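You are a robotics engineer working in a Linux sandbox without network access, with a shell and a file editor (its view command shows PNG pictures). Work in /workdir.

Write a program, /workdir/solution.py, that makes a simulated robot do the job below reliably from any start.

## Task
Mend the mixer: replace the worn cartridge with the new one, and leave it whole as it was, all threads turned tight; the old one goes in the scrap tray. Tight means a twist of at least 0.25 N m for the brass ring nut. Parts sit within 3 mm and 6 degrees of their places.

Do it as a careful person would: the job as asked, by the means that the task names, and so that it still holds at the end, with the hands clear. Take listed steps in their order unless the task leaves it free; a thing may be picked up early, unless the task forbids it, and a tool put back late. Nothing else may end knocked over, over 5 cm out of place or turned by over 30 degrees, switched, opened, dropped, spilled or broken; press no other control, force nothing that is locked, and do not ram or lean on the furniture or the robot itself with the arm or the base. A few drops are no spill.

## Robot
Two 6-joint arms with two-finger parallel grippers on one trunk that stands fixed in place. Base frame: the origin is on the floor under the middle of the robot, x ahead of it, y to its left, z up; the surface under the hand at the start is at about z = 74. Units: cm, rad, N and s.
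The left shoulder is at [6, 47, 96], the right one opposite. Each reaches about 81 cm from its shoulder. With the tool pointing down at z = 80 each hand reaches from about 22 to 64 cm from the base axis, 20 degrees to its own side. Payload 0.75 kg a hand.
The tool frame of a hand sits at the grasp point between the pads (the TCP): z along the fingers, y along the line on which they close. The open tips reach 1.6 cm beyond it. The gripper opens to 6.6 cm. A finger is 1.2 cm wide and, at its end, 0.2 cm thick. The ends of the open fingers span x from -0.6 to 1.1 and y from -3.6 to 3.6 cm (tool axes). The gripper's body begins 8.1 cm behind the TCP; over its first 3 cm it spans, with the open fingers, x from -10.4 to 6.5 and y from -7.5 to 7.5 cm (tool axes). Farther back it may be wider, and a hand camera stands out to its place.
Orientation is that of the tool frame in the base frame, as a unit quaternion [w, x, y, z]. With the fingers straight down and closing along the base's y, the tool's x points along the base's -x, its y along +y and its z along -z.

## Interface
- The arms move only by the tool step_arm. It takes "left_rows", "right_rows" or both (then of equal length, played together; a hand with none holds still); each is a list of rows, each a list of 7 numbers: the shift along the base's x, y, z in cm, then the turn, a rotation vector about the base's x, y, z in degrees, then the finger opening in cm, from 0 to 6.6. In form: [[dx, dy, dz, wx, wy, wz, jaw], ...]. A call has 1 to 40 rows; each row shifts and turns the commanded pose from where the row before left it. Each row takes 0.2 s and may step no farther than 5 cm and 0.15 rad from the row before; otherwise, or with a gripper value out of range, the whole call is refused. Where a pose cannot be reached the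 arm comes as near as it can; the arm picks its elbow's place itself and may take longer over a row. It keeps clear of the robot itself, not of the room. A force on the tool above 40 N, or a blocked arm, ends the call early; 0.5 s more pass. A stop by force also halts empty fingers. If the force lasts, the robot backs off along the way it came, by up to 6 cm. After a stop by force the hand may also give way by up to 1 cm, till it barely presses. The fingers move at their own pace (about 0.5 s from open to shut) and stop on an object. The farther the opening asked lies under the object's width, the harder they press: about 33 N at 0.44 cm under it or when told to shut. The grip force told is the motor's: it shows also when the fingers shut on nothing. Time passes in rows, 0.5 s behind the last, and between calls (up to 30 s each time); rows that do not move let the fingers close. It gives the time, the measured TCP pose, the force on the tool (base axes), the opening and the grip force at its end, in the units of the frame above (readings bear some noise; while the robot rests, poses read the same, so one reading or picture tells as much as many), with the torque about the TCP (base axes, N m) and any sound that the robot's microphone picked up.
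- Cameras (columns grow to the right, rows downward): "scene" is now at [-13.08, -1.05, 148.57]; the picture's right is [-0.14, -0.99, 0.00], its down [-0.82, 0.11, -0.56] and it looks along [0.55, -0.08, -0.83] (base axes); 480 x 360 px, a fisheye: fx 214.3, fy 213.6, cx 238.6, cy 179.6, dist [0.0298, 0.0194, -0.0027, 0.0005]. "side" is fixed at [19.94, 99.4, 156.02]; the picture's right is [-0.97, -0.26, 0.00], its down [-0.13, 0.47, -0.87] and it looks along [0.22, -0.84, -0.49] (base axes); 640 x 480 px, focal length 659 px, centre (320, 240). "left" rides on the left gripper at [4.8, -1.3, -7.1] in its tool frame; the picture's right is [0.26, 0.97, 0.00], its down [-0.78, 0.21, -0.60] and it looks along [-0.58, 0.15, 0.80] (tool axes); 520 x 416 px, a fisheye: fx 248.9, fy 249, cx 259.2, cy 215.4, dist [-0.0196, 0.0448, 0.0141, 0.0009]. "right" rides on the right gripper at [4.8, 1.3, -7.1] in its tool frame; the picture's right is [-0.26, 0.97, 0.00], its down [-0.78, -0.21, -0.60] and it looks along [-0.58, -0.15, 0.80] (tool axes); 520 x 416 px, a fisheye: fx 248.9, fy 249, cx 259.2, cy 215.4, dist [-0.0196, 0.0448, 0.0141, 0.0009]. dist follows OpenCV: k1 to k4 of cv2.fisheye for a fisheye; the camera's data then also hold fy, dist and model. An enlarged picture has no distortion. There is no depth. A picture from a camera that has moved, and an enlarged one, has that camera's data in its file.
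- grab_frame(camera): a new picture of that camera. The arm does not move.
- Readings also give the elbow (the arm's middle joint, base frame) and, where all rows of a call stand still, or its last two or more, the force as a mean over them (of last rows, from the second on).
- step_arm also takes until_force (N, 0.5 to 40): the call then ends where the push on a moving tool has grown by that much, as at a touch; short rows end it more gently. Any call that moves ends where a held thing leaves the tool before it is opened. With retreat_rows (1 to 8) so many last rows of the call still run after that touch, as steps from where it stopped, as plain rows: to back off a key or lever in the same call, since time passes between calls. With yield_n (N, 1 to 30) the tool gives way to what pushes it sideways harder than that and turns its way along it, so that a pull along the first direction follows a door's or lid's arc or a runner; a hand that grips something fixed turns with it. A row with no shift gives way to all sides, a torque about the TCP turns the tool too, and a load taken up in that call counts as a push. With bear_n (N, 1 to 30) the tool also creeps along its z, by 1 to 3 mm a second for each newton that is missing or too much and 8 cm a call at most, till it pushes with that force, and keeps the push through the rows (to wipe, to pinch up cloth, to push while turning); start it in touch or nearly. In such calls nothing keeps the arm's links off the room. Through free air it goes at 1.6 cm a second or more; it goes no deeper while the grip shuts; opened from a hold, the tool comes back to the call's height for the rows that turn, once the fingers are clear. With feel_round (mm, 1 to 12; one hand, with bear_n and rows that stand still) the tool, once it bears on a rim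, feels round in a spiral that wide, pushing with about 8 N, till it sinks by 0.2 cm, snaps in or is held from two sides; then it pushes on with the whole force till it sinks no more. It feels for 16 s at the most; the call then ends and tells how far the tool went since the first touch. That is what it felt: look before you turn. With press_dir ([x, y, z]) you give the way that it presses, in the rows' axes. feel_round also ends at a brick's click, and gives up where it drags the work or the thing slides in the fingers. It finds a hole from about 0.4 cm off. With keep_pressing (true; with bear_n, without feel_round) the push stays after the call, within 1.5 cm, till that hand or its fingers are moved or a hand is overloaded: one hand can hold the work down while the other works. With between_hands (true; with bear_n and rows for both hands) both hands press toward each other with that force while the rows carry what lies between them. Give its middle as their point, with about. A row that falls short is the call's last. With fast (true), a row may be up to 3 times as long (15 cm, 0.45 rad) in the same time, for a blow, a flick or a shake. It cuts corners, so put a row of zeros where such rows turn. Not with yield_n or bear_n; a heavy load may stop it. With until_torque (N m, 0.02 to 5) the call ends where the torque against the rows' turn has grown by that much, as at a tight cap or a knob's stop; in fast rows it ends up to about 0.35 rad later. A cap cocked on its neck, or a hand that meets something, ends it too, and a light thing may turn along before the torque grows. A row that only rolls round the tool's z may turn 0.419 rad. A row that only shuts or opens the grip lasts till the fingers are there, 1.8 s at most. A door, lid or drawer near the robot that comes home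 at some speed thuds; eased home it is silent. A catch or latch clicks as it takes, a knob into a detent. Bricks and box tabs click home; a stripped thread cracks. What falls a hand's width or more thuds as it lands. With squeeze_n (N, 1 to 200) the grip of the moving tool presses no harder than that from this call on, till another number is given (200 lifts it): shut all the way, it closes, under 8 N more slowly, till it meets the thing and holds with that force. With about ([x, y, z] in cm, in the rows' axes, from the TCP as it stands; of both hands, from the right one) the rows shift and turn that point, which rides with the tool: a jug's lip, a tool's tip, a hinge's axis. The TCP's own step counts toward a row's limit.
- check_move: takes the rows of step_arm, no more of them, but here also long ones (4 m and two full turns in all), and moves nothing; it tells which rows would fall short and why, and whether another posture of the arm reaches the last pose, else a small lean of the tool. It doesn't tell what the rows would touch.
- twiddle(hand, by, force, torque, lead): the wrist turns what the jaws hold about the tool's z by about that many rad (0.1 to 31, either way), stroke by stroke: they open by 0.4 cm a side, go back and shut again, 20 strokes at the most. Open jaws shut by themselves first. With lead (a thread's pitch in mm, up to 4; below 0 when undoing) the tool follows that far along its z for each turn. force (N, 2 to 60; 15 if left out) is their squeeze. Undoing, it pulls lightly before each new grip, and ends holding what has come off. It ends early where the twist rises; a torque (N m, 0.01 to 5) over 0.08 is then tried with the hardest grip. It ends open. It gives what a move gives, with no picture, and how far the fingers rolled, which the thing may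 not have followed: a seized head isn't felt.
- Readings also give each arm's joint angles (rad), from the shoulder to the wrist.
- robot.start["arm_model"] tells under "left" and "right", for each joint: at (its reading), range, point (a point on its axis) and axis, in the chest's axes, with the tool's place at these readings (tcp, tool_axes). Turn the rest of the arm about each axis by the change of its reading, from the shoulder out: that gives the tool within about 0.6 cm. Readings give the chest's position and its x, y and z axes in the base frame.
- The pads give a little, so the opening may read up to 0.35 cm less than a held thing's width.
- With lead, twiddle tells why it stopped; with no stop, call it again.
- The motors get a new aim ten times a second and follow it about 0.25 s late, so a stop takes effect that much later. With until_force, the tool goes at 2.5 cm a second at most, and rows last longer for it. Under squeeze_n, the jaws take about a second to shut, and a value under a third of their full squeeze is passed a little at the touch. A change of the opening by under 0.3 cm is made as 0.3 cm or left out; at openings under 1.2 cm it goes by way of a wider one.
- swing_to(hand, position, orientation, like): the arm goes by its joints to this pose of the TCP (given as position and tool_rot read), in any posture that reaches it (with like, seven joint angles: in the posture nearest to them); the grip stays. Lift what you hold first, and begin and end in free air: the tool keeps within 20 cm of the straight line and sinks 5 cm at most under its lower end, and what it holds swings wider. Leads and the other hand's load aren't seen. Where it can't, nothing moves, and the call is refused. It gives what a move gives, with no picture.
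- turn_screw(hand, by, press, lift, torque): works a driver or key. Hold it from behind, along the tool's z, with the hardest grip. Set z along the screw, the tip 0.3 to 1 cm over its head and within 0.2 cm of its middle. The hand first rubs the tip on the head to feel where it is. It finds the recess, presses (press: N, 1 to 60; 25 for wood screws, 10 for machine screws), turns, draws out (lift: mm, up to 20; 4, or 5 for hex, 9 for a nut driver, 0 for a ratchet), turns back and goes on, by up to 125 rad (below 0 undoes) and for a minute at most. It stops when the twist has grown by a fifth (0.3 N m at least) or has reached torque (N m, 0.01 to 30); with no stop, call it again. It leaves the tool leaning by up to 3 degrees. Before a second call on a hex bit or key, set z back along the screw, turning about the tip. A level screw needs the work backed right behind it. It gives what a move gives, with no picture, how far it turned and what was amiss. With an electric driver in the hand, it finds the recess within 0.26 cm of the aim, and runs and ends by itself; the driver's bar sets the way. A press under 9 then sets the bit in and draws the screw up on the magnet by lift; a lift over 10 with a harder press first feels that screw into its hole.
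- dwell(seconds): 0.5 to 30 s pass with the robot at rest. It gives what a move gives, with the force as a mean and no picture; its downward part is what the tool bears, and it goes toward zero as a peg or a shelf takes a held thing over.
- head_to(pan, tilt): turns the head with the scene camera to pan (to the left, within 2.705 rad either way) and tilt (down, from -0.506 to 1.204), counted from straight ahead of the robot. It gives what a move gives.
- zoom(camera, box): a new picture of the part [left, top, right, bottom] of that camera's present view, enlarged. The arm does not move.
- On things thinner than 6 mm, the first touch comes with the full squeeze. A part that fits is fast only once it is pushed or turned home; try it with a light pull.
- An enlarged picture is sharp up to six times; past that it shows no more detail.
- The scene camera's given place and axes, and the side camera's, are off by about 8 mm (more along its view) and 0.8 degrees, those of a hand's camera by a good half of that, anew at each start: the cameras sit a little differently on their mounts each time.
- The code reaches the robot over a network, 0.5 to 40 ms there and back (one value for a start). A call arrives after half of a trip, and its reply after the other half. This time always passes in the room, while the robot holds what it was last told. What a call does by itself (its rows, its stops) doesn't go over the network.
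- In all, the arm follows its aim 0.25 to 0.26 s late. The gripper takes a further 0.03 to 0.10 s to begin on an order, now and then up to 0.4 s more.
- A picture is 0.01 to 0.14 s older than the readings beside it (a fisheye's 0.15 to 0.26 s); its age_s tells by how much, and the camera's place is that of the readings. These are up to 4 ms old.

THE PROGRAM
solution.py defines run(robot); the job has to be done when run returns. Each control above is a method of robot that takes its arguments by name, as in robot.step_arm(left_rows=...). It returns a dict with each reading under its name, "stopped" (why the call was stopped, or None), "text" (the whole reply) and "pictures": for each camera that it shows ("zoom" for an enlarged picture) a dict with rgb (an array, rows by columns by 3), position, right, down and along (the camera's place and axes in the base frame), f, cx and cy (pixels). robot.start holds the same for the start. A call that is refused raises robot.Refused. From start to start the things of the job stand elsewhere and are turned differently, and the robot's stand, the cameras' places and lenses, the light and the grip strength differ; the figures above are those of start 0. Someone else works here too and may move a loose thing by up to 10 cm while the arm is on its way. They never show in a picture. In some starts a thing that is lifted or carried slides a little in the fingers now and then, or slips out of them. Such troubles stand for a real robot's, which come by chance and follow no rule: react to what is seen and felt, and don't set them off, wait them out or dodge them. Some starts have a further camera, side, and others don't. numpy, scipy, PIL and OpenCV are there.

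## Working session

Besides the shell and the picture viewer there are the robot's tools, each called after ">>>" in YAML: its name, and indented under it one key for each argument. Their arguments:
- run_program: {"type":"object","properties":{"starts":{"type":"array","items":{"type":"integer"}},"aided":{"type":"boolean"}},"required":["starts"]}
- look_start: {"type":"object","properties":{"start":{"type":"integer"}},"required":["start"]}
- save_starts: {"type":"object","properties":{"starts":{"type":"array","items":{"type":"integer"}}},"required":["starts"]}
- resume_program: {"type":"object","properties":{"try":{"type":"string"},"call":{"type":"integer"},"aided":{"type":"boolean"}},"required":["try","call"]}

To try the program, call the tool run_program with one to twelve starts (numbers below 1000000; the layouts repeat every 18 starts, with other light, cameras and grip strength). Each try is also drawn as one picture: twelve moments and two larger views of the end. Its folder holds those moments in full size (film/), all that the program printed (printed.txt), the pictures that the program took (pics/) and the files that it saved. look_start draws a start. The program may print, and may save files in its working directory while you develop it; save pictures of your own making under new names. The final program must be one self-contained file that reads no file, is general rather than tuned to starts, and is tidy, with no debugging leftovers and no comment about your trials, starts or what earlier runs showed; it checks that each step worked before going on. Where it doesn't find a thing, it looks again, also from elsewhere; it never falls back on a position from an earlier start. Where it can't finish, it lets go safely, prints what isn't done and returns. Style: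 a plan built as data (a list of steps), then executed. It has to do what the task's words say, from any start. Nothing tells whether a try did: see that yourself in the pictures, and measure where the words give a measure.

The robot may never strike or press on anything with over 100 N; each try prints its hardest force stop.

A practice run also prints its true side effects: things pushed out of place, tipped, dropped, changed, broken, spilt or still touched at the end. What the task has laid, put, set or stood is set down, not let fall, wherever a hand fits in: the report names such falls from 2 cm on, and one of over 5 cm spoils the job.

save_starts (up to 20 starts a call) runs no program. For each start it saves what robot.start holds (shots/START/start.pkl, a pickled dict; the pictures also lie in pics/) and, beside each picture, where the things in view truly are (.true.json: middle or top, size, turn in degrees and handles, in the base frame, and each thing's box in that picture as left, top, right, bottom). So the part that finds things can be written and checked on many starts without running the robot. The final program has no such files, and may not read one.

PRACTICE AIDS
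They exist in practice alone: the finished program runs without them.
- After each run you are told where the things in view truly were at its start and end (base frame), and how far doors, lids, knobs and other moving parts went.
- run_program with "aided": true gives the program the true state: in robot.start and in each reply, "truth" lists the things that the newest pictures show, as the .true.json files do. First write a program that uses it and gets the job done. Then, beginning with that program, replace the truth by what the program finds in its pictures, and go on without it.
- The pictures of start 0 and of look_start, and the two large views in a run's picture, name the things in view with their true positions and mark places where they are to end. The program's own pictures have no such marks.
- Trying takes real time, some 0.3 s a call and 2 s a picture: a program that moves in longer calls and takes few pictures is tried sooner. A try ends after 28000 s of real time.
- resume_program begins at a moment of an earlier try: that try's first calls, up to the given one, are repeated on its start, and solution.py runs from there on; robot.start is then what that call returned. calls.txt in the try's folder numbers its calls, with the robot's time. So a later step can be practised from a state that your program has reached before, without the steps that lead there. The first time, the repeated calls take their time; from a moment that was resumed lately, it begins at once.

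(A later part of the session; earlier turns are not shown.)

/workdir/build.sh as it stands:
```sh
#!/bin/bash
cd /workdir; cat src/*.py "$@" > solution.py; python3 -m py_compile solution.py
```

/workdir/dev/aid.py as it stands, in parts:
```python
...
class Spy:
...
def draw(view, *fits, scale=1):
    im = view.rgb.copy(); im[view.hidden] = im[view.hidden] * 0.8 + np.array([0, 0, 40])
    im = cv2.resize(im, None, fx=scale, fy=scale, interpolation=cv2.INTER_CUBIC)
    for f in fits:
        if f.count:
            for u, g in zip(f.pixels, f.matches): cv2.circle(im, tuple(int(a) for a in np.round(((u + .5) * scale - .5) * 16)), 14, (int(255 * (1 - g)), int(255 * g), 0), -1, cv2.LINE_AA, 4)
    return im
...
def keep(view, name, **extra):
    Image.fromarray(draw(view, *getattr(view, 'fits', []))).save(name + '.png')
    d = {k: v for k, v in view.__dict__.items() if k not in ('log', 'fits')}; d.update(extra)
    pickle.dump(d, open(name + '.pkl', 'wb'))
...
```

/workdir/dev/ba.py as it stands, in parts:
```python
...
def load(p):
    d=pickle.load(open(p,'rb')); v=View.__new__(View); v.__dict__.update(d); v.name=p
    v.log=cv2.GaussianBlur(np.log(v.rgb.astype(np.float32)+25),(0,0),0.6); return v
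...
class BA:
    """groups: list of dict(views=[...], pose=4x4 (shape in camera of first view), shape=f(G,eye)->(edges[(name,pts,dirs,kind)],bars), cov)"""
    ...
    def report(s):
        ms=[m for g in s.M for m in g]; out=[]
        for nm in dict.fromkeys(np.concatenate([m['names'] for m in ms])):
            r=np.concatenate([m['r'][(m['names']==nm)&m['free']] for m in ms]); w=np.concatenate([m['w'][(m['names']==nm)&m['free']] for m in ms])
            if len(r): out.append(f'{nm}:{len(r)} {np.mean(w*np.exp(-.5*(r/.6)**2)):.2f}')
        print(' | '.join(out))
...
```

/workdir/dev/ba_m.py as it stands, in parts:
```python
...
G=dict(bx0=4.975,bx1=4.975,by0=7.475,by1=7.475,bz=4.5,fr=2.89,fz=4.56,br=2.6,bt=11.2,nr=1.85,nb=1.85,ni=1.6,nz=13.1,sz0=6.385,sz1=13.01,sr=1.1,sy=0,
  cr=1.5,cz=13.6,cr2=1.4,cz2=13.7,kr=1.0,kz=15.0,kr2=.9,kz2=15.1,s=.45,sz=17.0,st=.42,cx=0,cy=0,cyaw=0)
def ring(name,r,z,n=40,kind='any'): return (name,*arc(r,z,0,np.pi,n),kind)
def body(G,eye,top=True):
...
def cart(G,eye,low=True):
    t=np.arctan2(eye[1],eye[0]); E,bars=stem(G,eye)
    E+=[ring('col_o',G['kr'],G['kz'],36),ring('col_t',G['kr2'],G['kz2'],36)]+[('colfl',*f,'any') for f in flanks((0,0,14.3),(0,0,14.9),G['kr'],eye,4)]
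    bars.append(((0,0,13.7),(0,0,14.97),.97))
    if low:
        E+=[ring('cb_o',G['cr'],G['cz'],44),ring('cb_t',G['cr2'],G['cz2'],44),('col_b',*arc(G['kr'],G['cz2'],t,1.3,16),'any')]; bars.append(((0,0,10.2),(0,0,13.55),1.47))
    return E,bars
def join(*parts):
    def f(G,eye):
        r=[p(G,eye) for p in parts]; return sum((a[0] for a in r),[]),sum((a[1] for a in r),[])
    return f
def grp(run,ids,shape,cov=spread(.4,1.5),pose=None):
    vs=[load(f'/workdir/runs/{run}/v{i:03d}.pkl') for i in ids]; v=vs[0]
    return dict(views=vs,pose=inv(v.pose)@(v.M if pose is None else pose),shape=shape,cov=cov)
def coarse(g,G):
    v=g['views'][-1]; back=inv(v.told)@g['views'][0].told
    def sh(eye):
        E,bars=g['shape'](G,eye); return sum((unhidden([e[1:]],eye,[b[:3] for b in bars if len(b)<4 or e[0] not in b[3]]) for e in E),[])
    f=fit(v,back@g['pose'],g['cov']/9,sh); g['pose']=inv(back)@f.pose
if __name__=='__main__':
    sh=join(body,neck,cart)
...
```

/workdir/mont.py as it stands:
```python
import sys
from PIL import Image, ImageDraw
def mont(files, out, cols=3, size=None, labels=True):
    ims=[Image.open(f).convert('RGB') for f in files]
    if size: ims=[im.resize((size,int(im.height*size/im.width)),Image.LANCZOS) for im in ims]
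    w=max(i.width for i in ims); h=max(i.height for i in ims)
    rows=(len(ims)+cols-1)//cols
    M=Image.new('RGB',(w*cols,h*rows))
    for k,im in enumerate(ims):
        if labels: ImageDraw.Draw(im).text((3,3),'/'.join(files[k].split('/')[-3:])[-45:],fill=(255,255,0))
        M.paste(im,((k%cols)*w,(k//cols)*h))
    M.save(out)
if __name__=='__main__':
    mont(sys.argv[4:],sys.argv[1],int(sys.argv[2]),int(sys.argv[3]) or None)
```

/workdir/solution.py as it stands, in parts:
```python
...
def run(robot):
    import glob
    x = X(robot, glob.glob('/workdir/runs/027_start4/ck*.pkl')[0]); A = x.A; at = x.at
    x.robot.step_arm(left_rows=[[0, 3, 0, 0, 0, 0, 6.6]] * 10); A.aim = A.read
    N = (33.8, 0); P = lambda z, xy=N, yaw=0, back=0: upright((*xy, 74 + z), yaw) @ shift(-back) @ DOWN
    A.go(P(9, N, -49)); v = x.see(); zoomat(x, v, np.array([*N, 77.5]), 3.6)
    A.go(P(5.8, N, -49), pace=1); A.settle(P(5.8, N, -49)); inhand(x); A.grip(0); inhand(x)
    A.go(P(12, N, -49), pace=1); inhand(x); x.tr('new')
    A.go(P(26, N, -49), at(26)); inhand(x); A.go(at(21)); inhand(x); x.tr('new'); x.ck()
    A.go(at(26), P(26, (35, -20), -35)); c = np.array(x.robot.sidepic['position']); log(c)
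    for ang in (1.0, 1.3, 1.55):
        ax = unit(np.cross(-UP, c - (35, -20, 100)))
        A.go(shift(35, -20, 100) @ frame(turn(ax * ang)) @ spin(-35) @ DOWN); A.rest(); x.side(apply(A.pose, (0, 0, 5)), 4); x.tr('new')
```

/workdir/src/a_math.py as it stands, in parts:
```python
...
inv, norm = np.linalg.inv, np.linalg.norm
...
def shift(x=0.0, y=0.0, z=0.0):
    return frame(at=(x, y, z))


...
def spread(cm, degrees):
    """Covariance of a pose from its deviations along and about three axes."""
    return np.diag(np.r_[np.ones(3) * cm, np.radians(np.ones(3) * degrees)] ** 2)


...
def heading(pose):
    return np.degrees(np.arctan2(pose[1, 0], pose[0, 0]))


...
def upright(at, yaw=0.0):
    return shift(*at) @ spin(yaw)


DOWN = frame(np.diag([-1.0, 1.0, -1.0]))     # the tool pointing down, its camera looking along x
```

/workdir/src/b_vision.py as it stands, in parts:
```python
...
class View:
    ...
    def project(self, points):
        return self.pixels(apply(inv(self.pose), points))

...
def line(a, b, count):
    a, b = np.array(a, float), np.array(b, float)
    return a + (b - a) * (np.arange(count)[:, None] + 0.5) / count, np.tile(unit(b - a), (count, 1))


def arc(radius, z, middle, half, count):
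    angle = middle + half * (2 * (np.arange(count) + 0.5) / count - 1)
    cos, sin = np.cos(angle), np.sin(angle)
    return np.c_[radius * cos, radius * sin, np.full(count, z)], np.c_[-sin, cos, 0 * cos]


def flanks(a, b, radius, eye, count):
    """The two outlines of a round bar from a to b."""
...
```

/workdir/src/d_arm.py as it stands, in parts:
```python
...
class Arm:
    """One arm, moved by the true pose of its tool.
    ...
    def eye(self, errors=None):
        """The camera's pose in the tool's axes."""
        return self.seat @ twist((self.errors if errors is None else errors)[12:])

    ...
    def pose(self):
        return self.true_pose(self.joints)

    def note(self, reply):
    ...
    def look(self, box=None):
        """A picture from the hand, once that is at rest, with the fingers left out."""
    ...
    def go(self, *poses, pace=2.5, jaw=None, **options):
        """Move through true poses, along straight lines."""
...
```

```bash
cd /workdir && grep -E "TRUE|SEE|^\[|reach" runs/031_start4/log.txt | cut -c1-100 | tail -22; python3 mont.py /tmp/m.png 3 450 runs/031_start4/s*.png $(ls runs/031_start4/v*.png | sed -n '4p;8p;12p')
```

```text
SEE 390 None None  tool [-13.7    4.94   8.58] z[-0.7  0.6] yaw -14.1 corr [0. 0. 0.] [0. 0. 0.]
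SEE 391 None None  tool [-13.7    4.94   8.58] z[-0.7  0.6] yaw -14.1 corr [0. 0. 0.] [0. 0. 0.]
SEE 403 None None  tool [-13.63   5.06   5.79] z[-0.1  0.2] yaw -14.1 corr [0. 0. 0.] [0. 0. 0.]
SEE 404 None None  tool [-13.63   5.06   5.79] z[-0.1  0.2] yaw -14.1 corr [0. 0. 0.] [0. 0. 0.]
SEE 407 None None  tool [-13.66   4.98   5.66] z[0.1 0.4] yaw -13.8 corr [0. 0. 0.] [0. 0. 0.]
SEE 408 None None  tool [-13.66   4.98   5.66] z[0.1 0.4] yaw -13.8 corr [0. 0. 0.] [0. 0. 0.]
SEE 414 None None  tool [-13.62   4.92  11.61] z[-0.2  0.4] yaw -13.7 corr [0. 0. 0.] [0. 0. 0.]
SEE 415 None None  tool [-13.62   4.92  11.61] z[-0.2  0.4] yaw -13.7 corr [0. 0. 0.] [0. 0. 0.]
      TRUE new cartridge [33.7, -0.1, 83.4] [3.0, 3.6, 6.8] yaw -139.0 tilt 0 [80.0, 86.8]
SEE 420 None None  tool [ 0.17  0.14 26.21] z[ 0.4 -0.6] yaw 0.1 corr [0. 0. 0.] [0. 0. 0.]
SEE 421 None None  tool [ 0.17  0.14 26.21] z[ 0.4 -0.6] yaw 0.1 corr [0. 0. 0.] [0. 0. 0.]
SEE 425 None None  tool [ 0.   -0.04 21.05] z[0.1 0.1] yaw -0.0 corr [0. 0. 0.] [0. 0. 0.]
SEE 426 None None  tool [ 0.   -0.04 21.05] z[0.1 0.1] yaw -0.0 corr [0. 0. 0.] [0. 0. 0.]
      TRUE new cartridge [41.8, -12.0, 92.7] [3.0, 3.6, 6.8] yaw -125.0 tilt 0 [89.3, 96.1]
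[-17.39 -48.59 147.94]
  #429 step r n8 d[-0.23  0.38 -1.01] w[-28.6  51.7  -2.6]  t=398.4 p=[34.87, -19.95, 99.86] F=[-13.
      TRUE new cartridge [33.5, -20.6, 98.4] [3.0, 3.6, 6.8] yaw -118.0 tilt 40 [94.4, 102.4]
  #433 step r n5 d[-0.11  0.37 -0.55] w[-17.9  30.7  -1.8]  t=400.6 p=[34.87, -19.92, 99.86] F=[-0.8
      TRUE new cartridge [33.5, -20.6, 98.4] [3.0, 3.6, 6.8] yaw -118.0 tilt 40 [94.4, 102.4]
  #437 step r n7 d[-0.35  0.52 -0.61] w[-25.2  43.7  -1.9]  t=402.8 p=[34.88, -19.95, 99.82] F=[3.4,
      TRUE new cartridge [33.5, -20.6, 98.3] [3.0, 3.6, 6.8] yaw -118.0 tilt 40 [94.3, 102.3]
```

View /tmp/m.png

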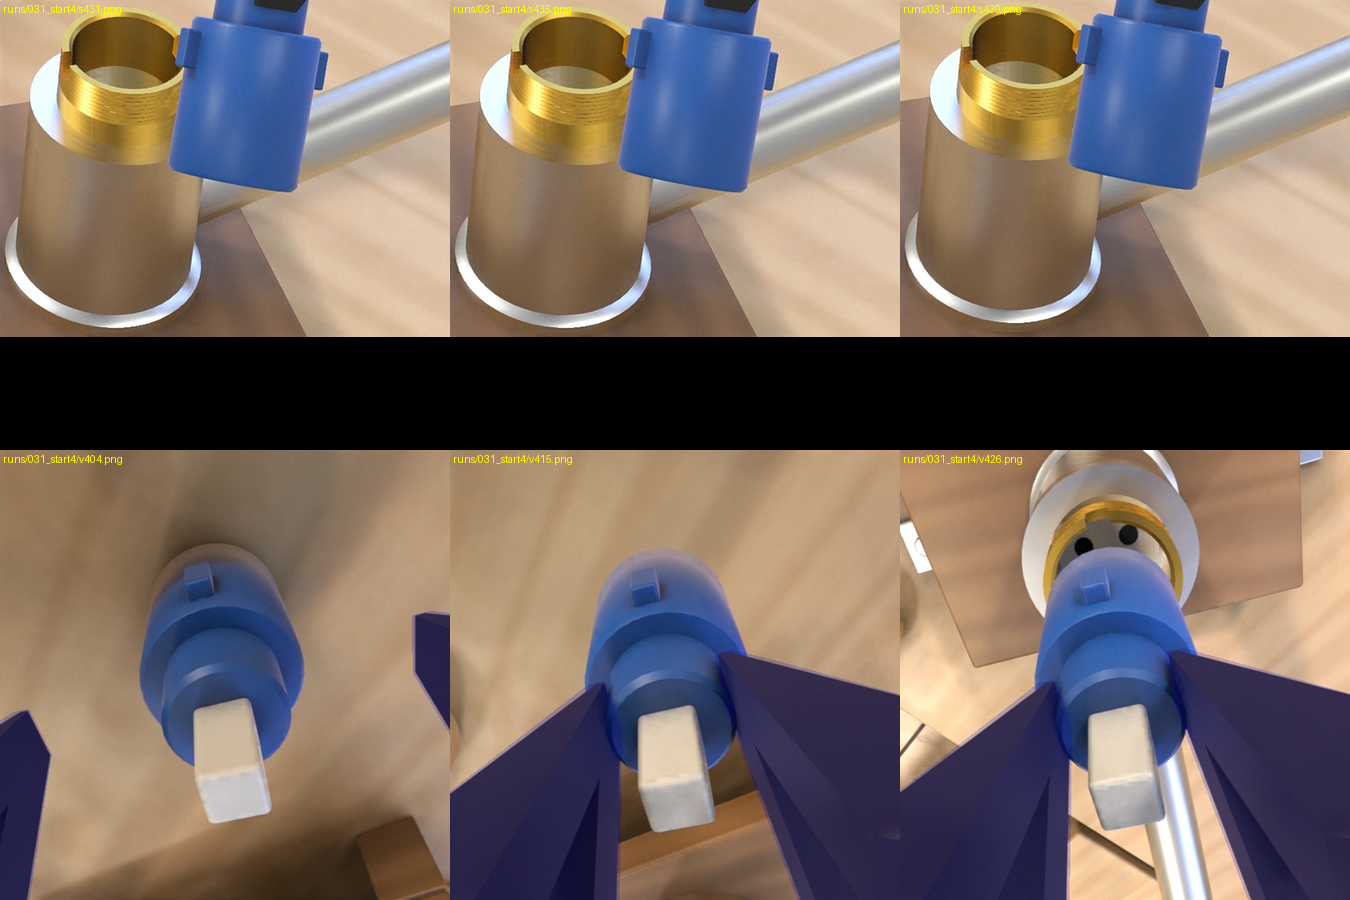

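```bash
cd /workdir && tail -1 runs/031_start4/calls.txt; cat > dev/e8.py <<'EOF'
def run(robot):
    st = pickle.load(open('/workdir/shots/4/start.pkl', 'rb')); now = robot.start
    robot = Spy(robot); robot.start = st; A = Arm(robot, 'left'); A.note(robot.dwell(seconds=.5)); A.aim = A.read
    P = lambda z, xy, yaw=0, back=0: upright((*xy, 74 + z), yaw) @ shift(-back) @ DOWN
    N = (35.8, 10.3)
    for k, yaw in enumerate((-60, -120, -170)):
        A.go(P(12, N, yaw, 6)); v = A.look(); u = v.project(np.array([*N, 75.5])); u = np.clip(u, 60, v.size - 60)
        keep(A.look([int(u[0] - 60), int(u[1] - 60), int(u[0] + 60), int(u[1] + 60)]), f'v{k}')
EOF
./build.sh dev/aid.py dev/x0.py dev/e8.py
```

```text
443 404.2 s grab_frame
```

>>> resume_program:
  try: "031_start4"
  call: 443
  aided: true

```text
start 4: the program ran to its end; ended at 421 s after 16 calls; force stops 0; side effects: mixer cartridge is still touched; mixer worn was dropped, not set down; picture: runs/032_start4/film.png
truly, at the start (base frame, cm): new cartridge middle [33.8, 0.0, 77.4], turned -139.0 degrees; dome cover middle [42.0, -12.0, 87.2], turned -125.0 degrees; mixer lever middle [44.6, -13.8, 91.4], turned -125.0 degrees; scrap tray top [48.1, 7.8, 74.4], turned -122.0 degrees; scrap tray middle [48.1, 7.8, 75.2], turned -122.0 degrees
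truly, at the end (base frame, cm): new cartridge middle [33.4, -20.7, 98.1], turned -125.0 degrees; brass ring nut middle [36.4, -24.7, 75.5], turned -112.0 degrees; dome cover middle [27.6, -11.1, 76.0], turned -122.0 degrees; mixer lever middle [30.5, -21.8, 75.2], turned -125.0 degrees; worn cartridge middle [35.8, 10.3, 75.5], turned 152.0 degrees; scrap tray top [48.1, 7.8, 74.4], turned -122.0 degrees; scrap tray middle [48.1, 7.8, 75.2], turned -122.0 degrees; tap leaflet middle [70.8, 20.3, 87.3], turned -93.0 degrees; fork grid middle [63.5, -40.5, 75.3], turned 0.0 degrees
```

```bash
cd /workdir && python3 mont.py /tmp/m.png 3 400 runs/032_start4/v?.png
```

```text
(no output)
```

View /tmp/m.png

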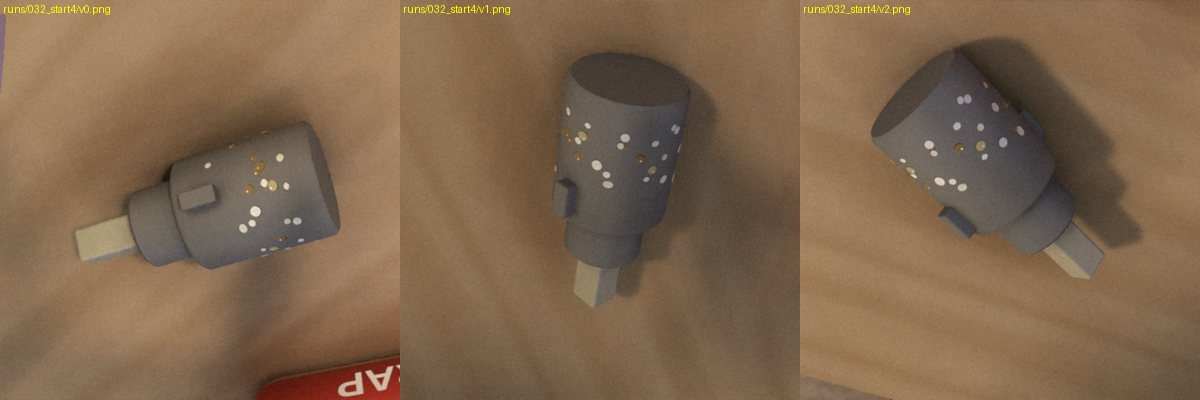

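```bash
cd /workdir; cat > dev/ba_m2.py <<'EOF'
exec(open('/workdir/dev/ba_m.py').read().split("if __name__")[0])
G.update(nr=1.845,nb=1.845,ni=1.64,nz=13.2,cr=1.5,cz=13.65,cr2=1.43,cz2=13.8,kr=1.05,kz=15.07,kr2=.95,kz2=15.2,s=.465,sz=16.95,st=.44,
 ur=2.15,uz=14.2,uh=1.1,uo=2.2,uoz=14.12,ub=2.22,ubz=12.2,dh=1.15,dz=15.2,dj=2.6,djz=11.2,hr=2.1,hz=17.85,ht=1.95,htz=18.0,hb=2.1,hbz=15.5,dy=.7,dr=.3,dx=0,dotz=18.02)
def nut(G,eye):
    t=np.arctan2(eye[1],eye[0])
    return [ring('nut_t',G['ur'],G['uz'],60),ring('nut_o',G['uo'],G['uoz'],60),ring('nut_h',G['uh'],G['uz'],40),('nut_b',*arc(G['ub'],G['ubz'],t,1.3,24),'any')],[((0,0,12.2),(0,0,14.1),2.13,['nut_o','nut_b'])]
def dome(G,eye):
    t=np.arctan2(eye[1],eye[0])
    return [ring('dome_h',G['dh'],G['dz'],50),('dome_j',*arc(G['dj'],G['djz'],t,1.3,24),'any')],[((0,0,11.2),(0,0,14.2),2.55),((0,0,14.2),(0,0,14.8),2.1)]
def lever(G,eye):
    t=np.arctan2(eye[1],eye[0]); E=[ring('hub_o',G['hr'],G['hz'],60),ring('hub_t',G['ht'],G['htz'],60),('hub_b',*arc(G['hb'],G['hbz'],t,1.3,24),'any')]+[('hubfl',*f,'any') for f in flanks((0,0,15.7),(0,0,17.7),G['hr'],eye,6)]
    for sg,k in((-1,'red'),(1,'blue')):
        p,d=arc(G['dr'],G['dotz'],0,np.pi,14); E.append(('dots',p+[G['dx'],sg*G['dy'],0],d,k))
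    return E,[((0,0,15.5),(0,0,17.8),2.05),((2.2,0,17.3),(8.7,0,18.8),.9),((0,0,11.2),(0,0,14.2),2.55),((0,0,14.2),(0,0,14.8),2.1)]
def tour(run,first,last,shape):
    ids=[int(p[-7:-4]) for p in sorted(glob.glob(f'/workdir/runs/{run}/v*.pkl'))]; ids=[i for i in ids if first<=i<=last]
    return [grp(run,ids[i:i+3],shape,spread(.15,.5)) for i in range(0,len(ids),3)]
low=lambda G,e: body(G,e,False); hi=lambda G,e: cart(G,e,False)
SETS=dict(neck=lambda: tour('027_start4',285,328,join(body,neck)),cart=lambda: tour('027_start4',208,249,join(body,neck,cart)),nut=lambda: tour('026_start4',0,999,join(body,nut,hi)),
  dome=lambda: tour('025_start4',0,999,join(low,dome,stem)),lever=lambda: tour('024_start4',11,999,join(low,lever)))
if __name__=='__main__':
    gs=SETS['neck']()+SETS['cart']()
    for g in gs:
        g['views']=[g['views'][0],g['views'][2],g['views'][1]]; coarse(g,G)
    B=BA(G,gs); B.run('bx0 bx1 by0 by1 bz fr fz nr nb ni nz sz0 sz1 sr sy cr cz cr2 cz2 kr kz kr2 kz2 s sz st'.split(),(5,4,3,2,2,1.5,1.5)); B.report(); json.dump(G,open('/workdir/dev/G.json','w'))
    B.draw(cols=3,size=600,sel=['v210','v216','v238','v292','v311','v318'])
EOF
python3 dev/ba_m2.py
```

```text
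bx0=5.002(0.002) bx1=4.982(0.003) by0=7.503(0.003) by1=7.490(0.003) bz=4.427(0.007) fr=2.911(0.001) fz=4.962(0.008) nr=1.845(0.000) nb=1.846(0.001) ni=1.639(0.000) nz=13.199(0.002) sz0=6.373(0.011) sz1=13.094(0.020) sr=1.091(0.001) sy=0.003(0.002) cr=1.513(0.001) cz=13.617(0.005) cr2=1.415(0.001) cz2=13.793(0.003) kr=1.050(0.001) kz=15.084(0.003) kr2=0.948(0.001) kz2=15.197(0.003) s=0.453(0.001) sz=16.934(0.003) st=0.443(0.001)
blk0:649 0.79 | blk1:561 0.70 | blk2:927 0.43 | blk3:574 0.58 | flange:866 0.85 | bodyfl:864 0.55 | spout:914 0.68 | bodytop:2225 0.72 | neck_o:2141 0.58 | neck_i:2049 0.64 | neck_b:1147 0.57 | neckfl:558 0.67 | stemtop:629 0.50 | stemv:682 0.47 | col_o:648 0.57 | col_t:621 0.37 | colfl:192 0.47 | cb_o:840 0.43 | cb_t:812 0.36 | col_b:384 0.32
```

View /tmp/m.png

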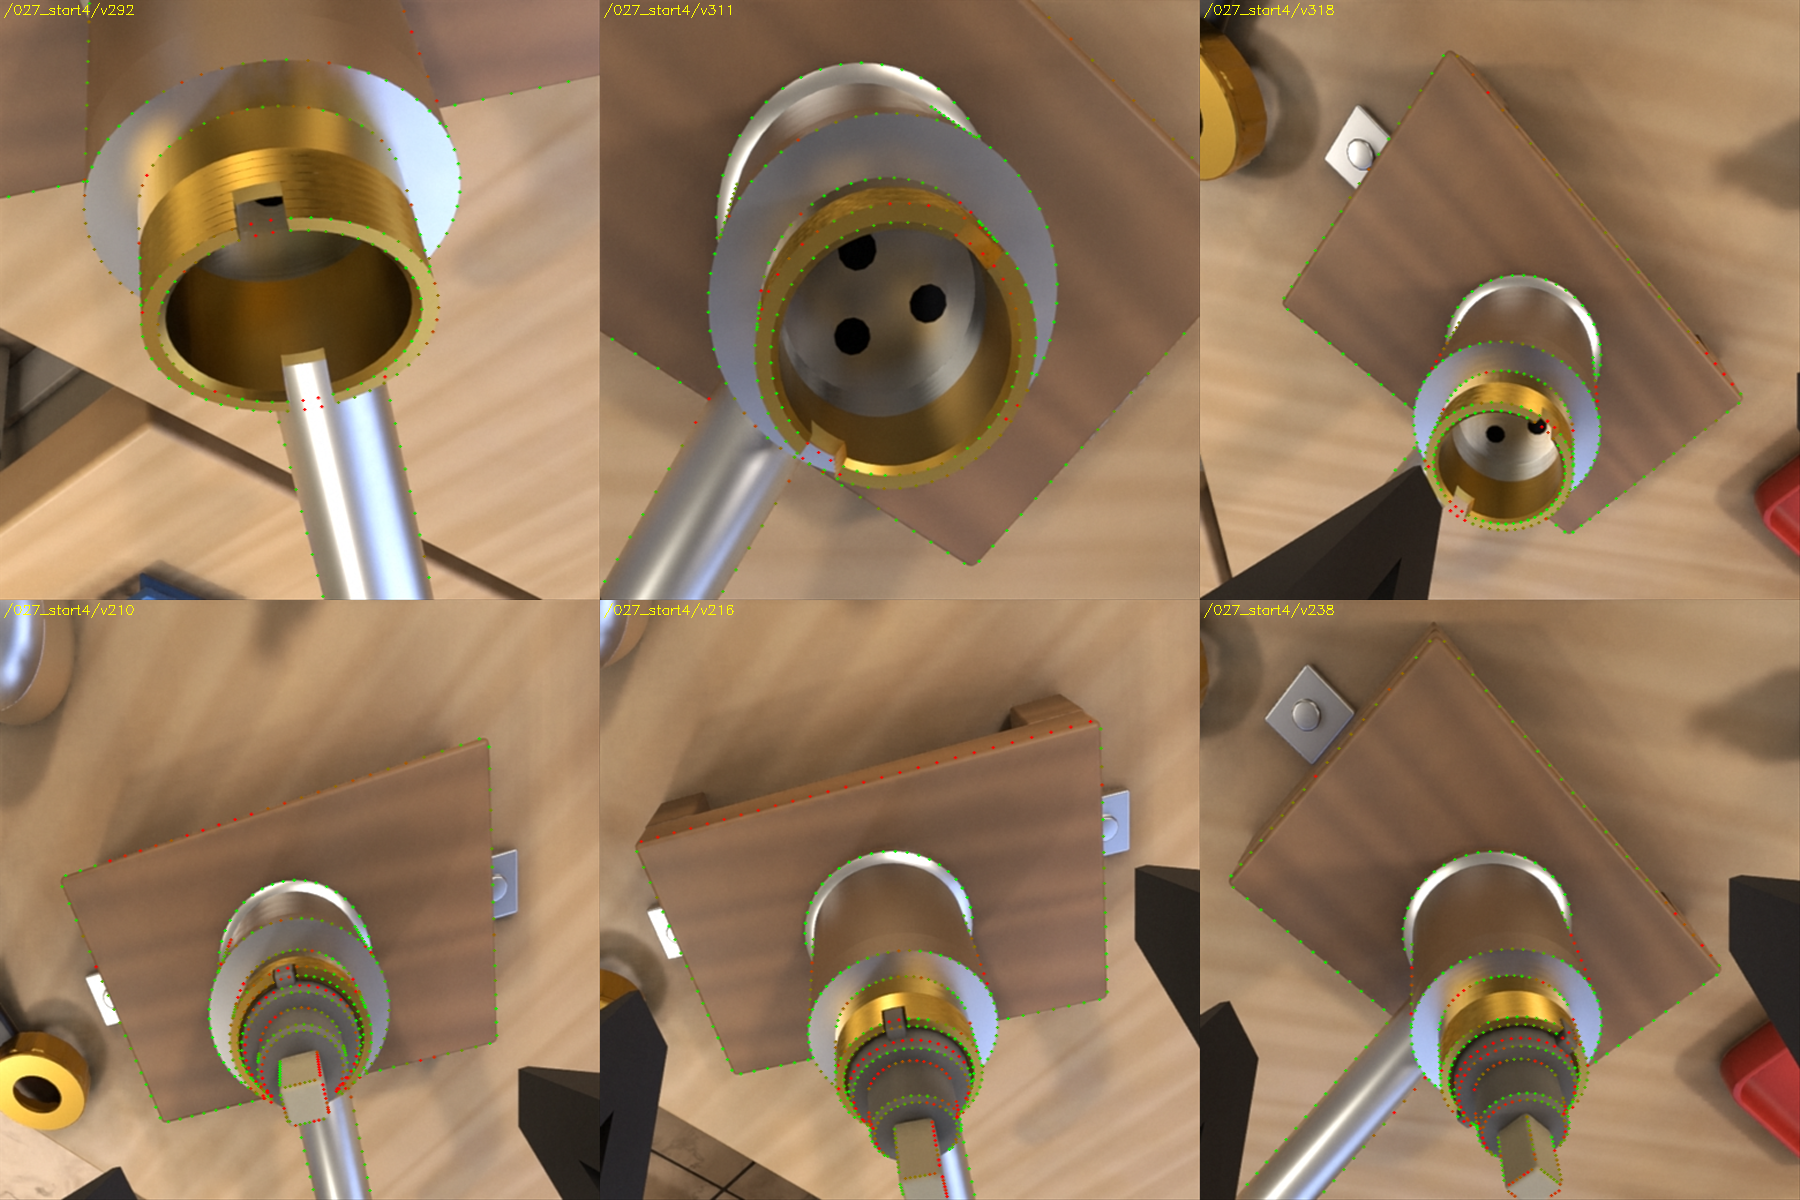

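```bash
cd /workdir && cat > /tmp/t.py <<'EOF'
exec(open('/workdir/dev/ba_m2.py').read().split("if __name__=='__main__':\n    gs=SETS")[0])
G.update(json.load(open('/workdir/dev/G.json'))); ims=[]
for name,free,sel in (('nut','ur uz uh uo uoz ub ubz',2),('dome','dh dz dj djz',2),('lever','hr hz ht htz hb hbz dy dr dx dotz',2)):
    gs=SETS[name]()
    for g in gs:
        g['views']=[g['views'][0],g['views'][1],g['views'][2]]; coarse(g,G)
    B=BA(G,gs); B.run(free.split(),(10,8,6,4,3,2,2,1.5,1.5)); B.report()
    B.draw(cols=3,size=560,sel=[gs[k]['views'][1].name for k in(0,1,4)]); ims.append(np.array(Image.open('/tmp/m.png')))
json.dump(G,open('/workdir/dev/G2.json','w'))
Image.fromarray(np.vstack(ims)).save('/tmp/m.png')
EOF
python3 /tmp/t.py
```

```text
ur=2.155(0.001) uz=14.188(0.001) uh=1.107(0.001) uo=2.215(0.001) uoz=14.121(0.001) ub=2.188(0.002) ubz=12.182(0.005)
blk0:333 0.77 | blk1:287 0.69 | blk2:458 0.41 | blk3:296 0.60 | flange:411 0.88 | bodyfl:419 0.55 | spout:505 0.67 | bodytop:867 0.64 | nut_t:1353 0.58 | nut_o:1353 0.66 | nut_h:624 0.77 | nut_b:576 0.45 | stemtop:628 0.56 | stemv:683 0.47 | col_o:645 0.72 | col_t:618 0.36 | colfl:192 0.78
dh=1.132(0.001) dz=15.199(0.002) dj=2.626(0.002) djz=11.346(0.008)
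blk0:319 0.75 | blk1:283 0.66 | blk2:426 0.40 | blk3:291 0.61 | flange:405 0.87 | bodyfl:411 0.55 | spout:478 0.67 | dome_h:954 0.89 | dome_j:502 0.29 | stemtop:628 0.56 | stemv:683 0.47
hr=2.096(0.001) hz=17.866(0.007) ht=1.899(0.001) htz=18.074(0.007) hb=2.095(0.001) hbz=15.567(0.007) dy=0.701(0.001) dr=0.297(0.001) dx=-0.000(0.001) dotz=18.099(0.007)
blk0:277 0.77 | blk1:254 0.68 | blk2:418 0.40 | blk3:284 0.61 | flange:409 0.87 | bodyfl:392 0.60 | spout:349 0.63 | hub_o:1219 0.72 | hub_t:1292 0.56 | hub_b:546 0.77 | hubfl:253 0.63 | dots:587 0.80
```

View /tmp/m.png

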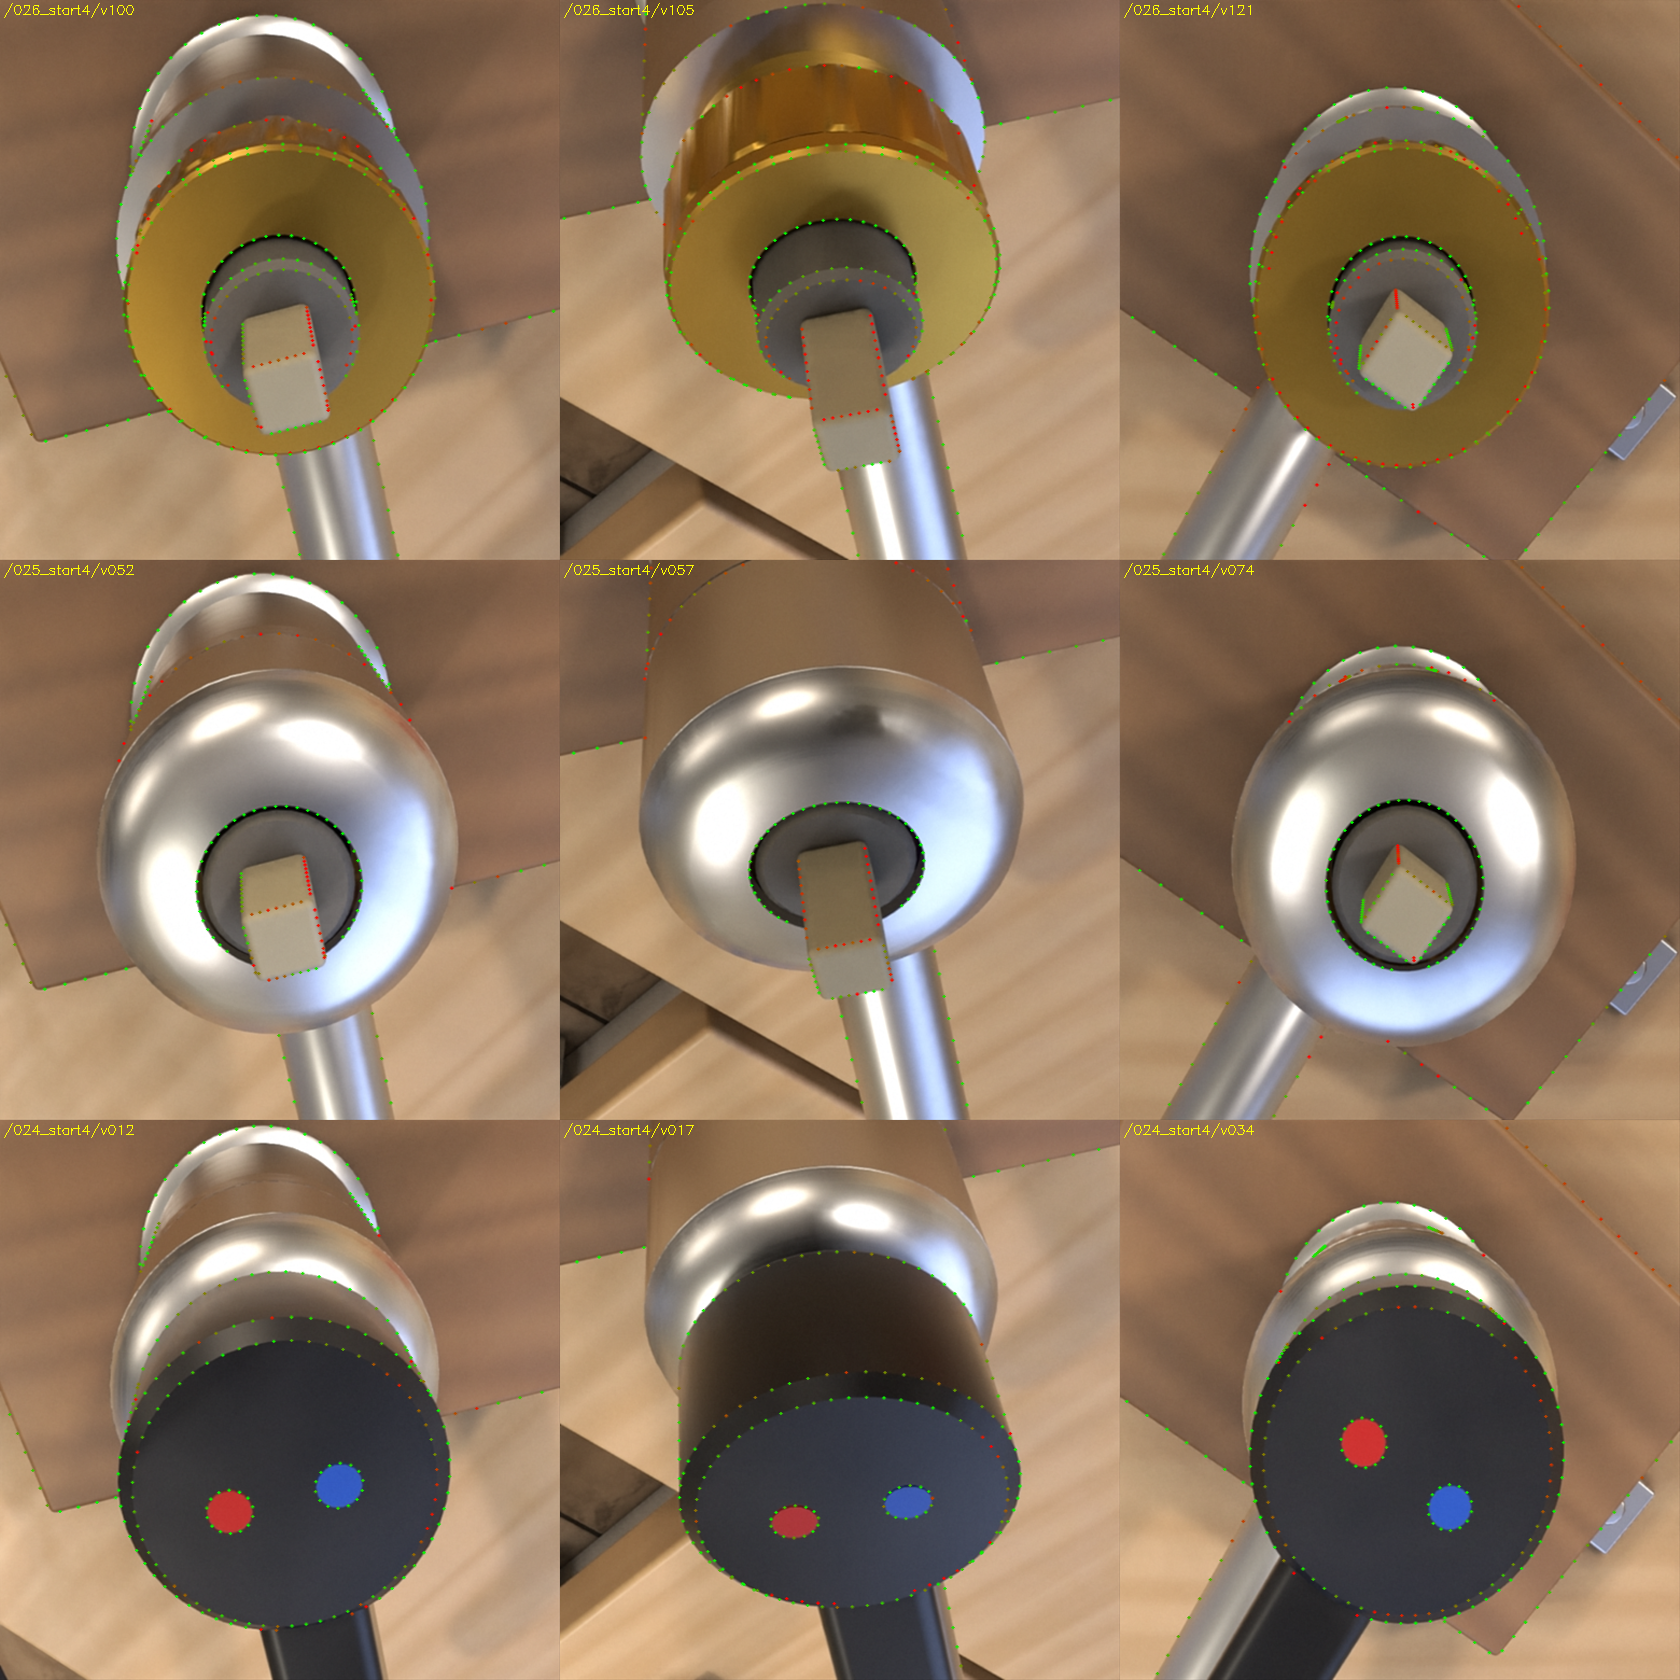

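```bash
cd /workdir && cat > /tmp/t.py <<'EOF'
exec(open('/workdir/dev/ba_m2.py').read().split("if __name__=='__main__':\n    gs=SETS")[0])
G.update(json.load(open('/workdir/dev/G2.json'))); ims=[]
G.update(ds=2.6,dsz=14.0,lr=1.8,lw=.2,lz=13.3,lb=12.55,fr0=1.5,fz0=10.25)
def dome(G,eye):
    t=np.arctan2(eye[1],eye[0])
    return [ring('dome_h',G['dh'],G['dz'],50),('dome_s',*arc(G['ds'],G['dsz'],t,1.5,30),'any')],[((0,0,11.2),(0,0,13.8),2.55),((0,0,13.8),(0,0,14.7),2.1)]
gs=tour('025_start4',0,999,join(low,dome,stem))
for g in gs: coarse(g,G)
B=BA(G,gs); B.run('ds dsz'.split(),(10,8,6,4,3,2,2,1.5,1.5)); B.report()
def lugs(G,eye):
    t=np.arctan2(eye[1],eye[0]); E=[('foot',*arc(G['fr0'],G['fz0'],t,1.3,24),'any')]+[('cfl',*f,'any') for f in flanks((0,0,10.4),(0,0,13.5),G['cr'],eye,12)]; r,w,z=G['lr'],G['lw'],G['lz']
    for s in (1,-1):
        E.append(('lugend',*line((s*r,-w*.8,z),(s*r,w*.8,z),3),'any'))
        for y in (w,-w): E+=[('lugside',*line((s*1.53,y,z),(s*(r-.03),y,z),2),'any'),('lugv',*line((s*r,y,z-.05),(s*r,y,G['lb']+.05),3),'any')]
        E.append(('luglow',*line((s*r,-w*.8,G['lb']),(s*r,w*.8,G['lb']),3),'any'))
    return E,[]
ids=[int(p[-7:-4]) for p in sorted(glob.glob('/workdir/runs/027_start4/v*.pkl'))]; ids=[i for i in ids if i>=335]
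gs=[grp('027_start4',ids[i:i+2],join(cart,lugs),spread(.4,1),upright((33.8,0,74-10.2),-49)) for i in range(0,len(ids),2)]
for g in gs:
    g['views']=g['views'][1:]; g['pose']=inv(g['views'][0].pose)@upright((33.8,0,74-10.2),-49); coarse(g,G)
B=BA(G,gs); B.run('cr cz cr2 kr2 kz s st sz lr lw lz lb fr0 fz0'.split(),(6,4,3,2,2,1.5,1.5)); B.report(); B.draw(cols=3,size=560,sel=['336','346','347','358','364','371','378'])
for g in gs: v=g['views'][0]; T=v.pose@g['pose']@shift(z=10.2); print(T[:3,3],np.degrees(T[:2,2]),round(heading(T),1))
EOF
python3 /tmp/t.py
```

```text
ds=2.604(0.001) dsz=14.334(0.003)
blk0:322 0.74 | blk1:283 0.66 | blk2:429 0.39 | blk3:291 0.61 | flange:405 0.87 | bodyfl:411 0.55 | spout:490 0.66 | dome_h:954 0.89 | dome_s:720 0.63 | stemtop:628 0.56 | stemv:683 0.47
cr=1.500(0.001) cz=13.634(0.006) cr2=1.419(0.001) kr2=0.952(0.001) kz=15.082(0.003) s=0.461(0.001) st=0.441(0.001) sz=16.946(0.004) lr=1.811(0.002) lw=0.205(0.001) lz=13.468(0.004) lb=12.586(0.011) fr0=1.498(0.002) fz0=10.308(0.012)
stemtop:252 0.52 | stemv:219 0.35 | col_o:240 0.64 | col_t:230 0.38 | colfl:72 0.42 | cb_o:302 0.34 | cb_t:297 0.36 | col_b:144 0.38 | foot:216 0.67 | cfl:216 0.53 | lugend:45 0.71 | lugside:58 0.71 | lugv:87 0.40 | luglow:42 0.29
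[33.638  0.096 73.977] [-0.2  -0.48] -48.4
[33.638  0.1   73.994] [-0.227 -0.423] -48.5
[33.662  0.102 73.957] [-0.225 -0.307] -49.0
[33.727  0.151 73.965] [-0.262 -0.219] -48.1
[33.722  0.135 73.958] [-0.22 -0.2 ] -49.1
[33.645  0.044 73.959] [-0.133 -0.355] -48.8
[33.715 -0.001 73.966] [-0.008 -0.298] -49.2
[33.632  0.114 73.996] [-0.195 -0.554] -48.6
[33.643  0.097 74.01 ] [-0.224 -0.519] -48.6
```

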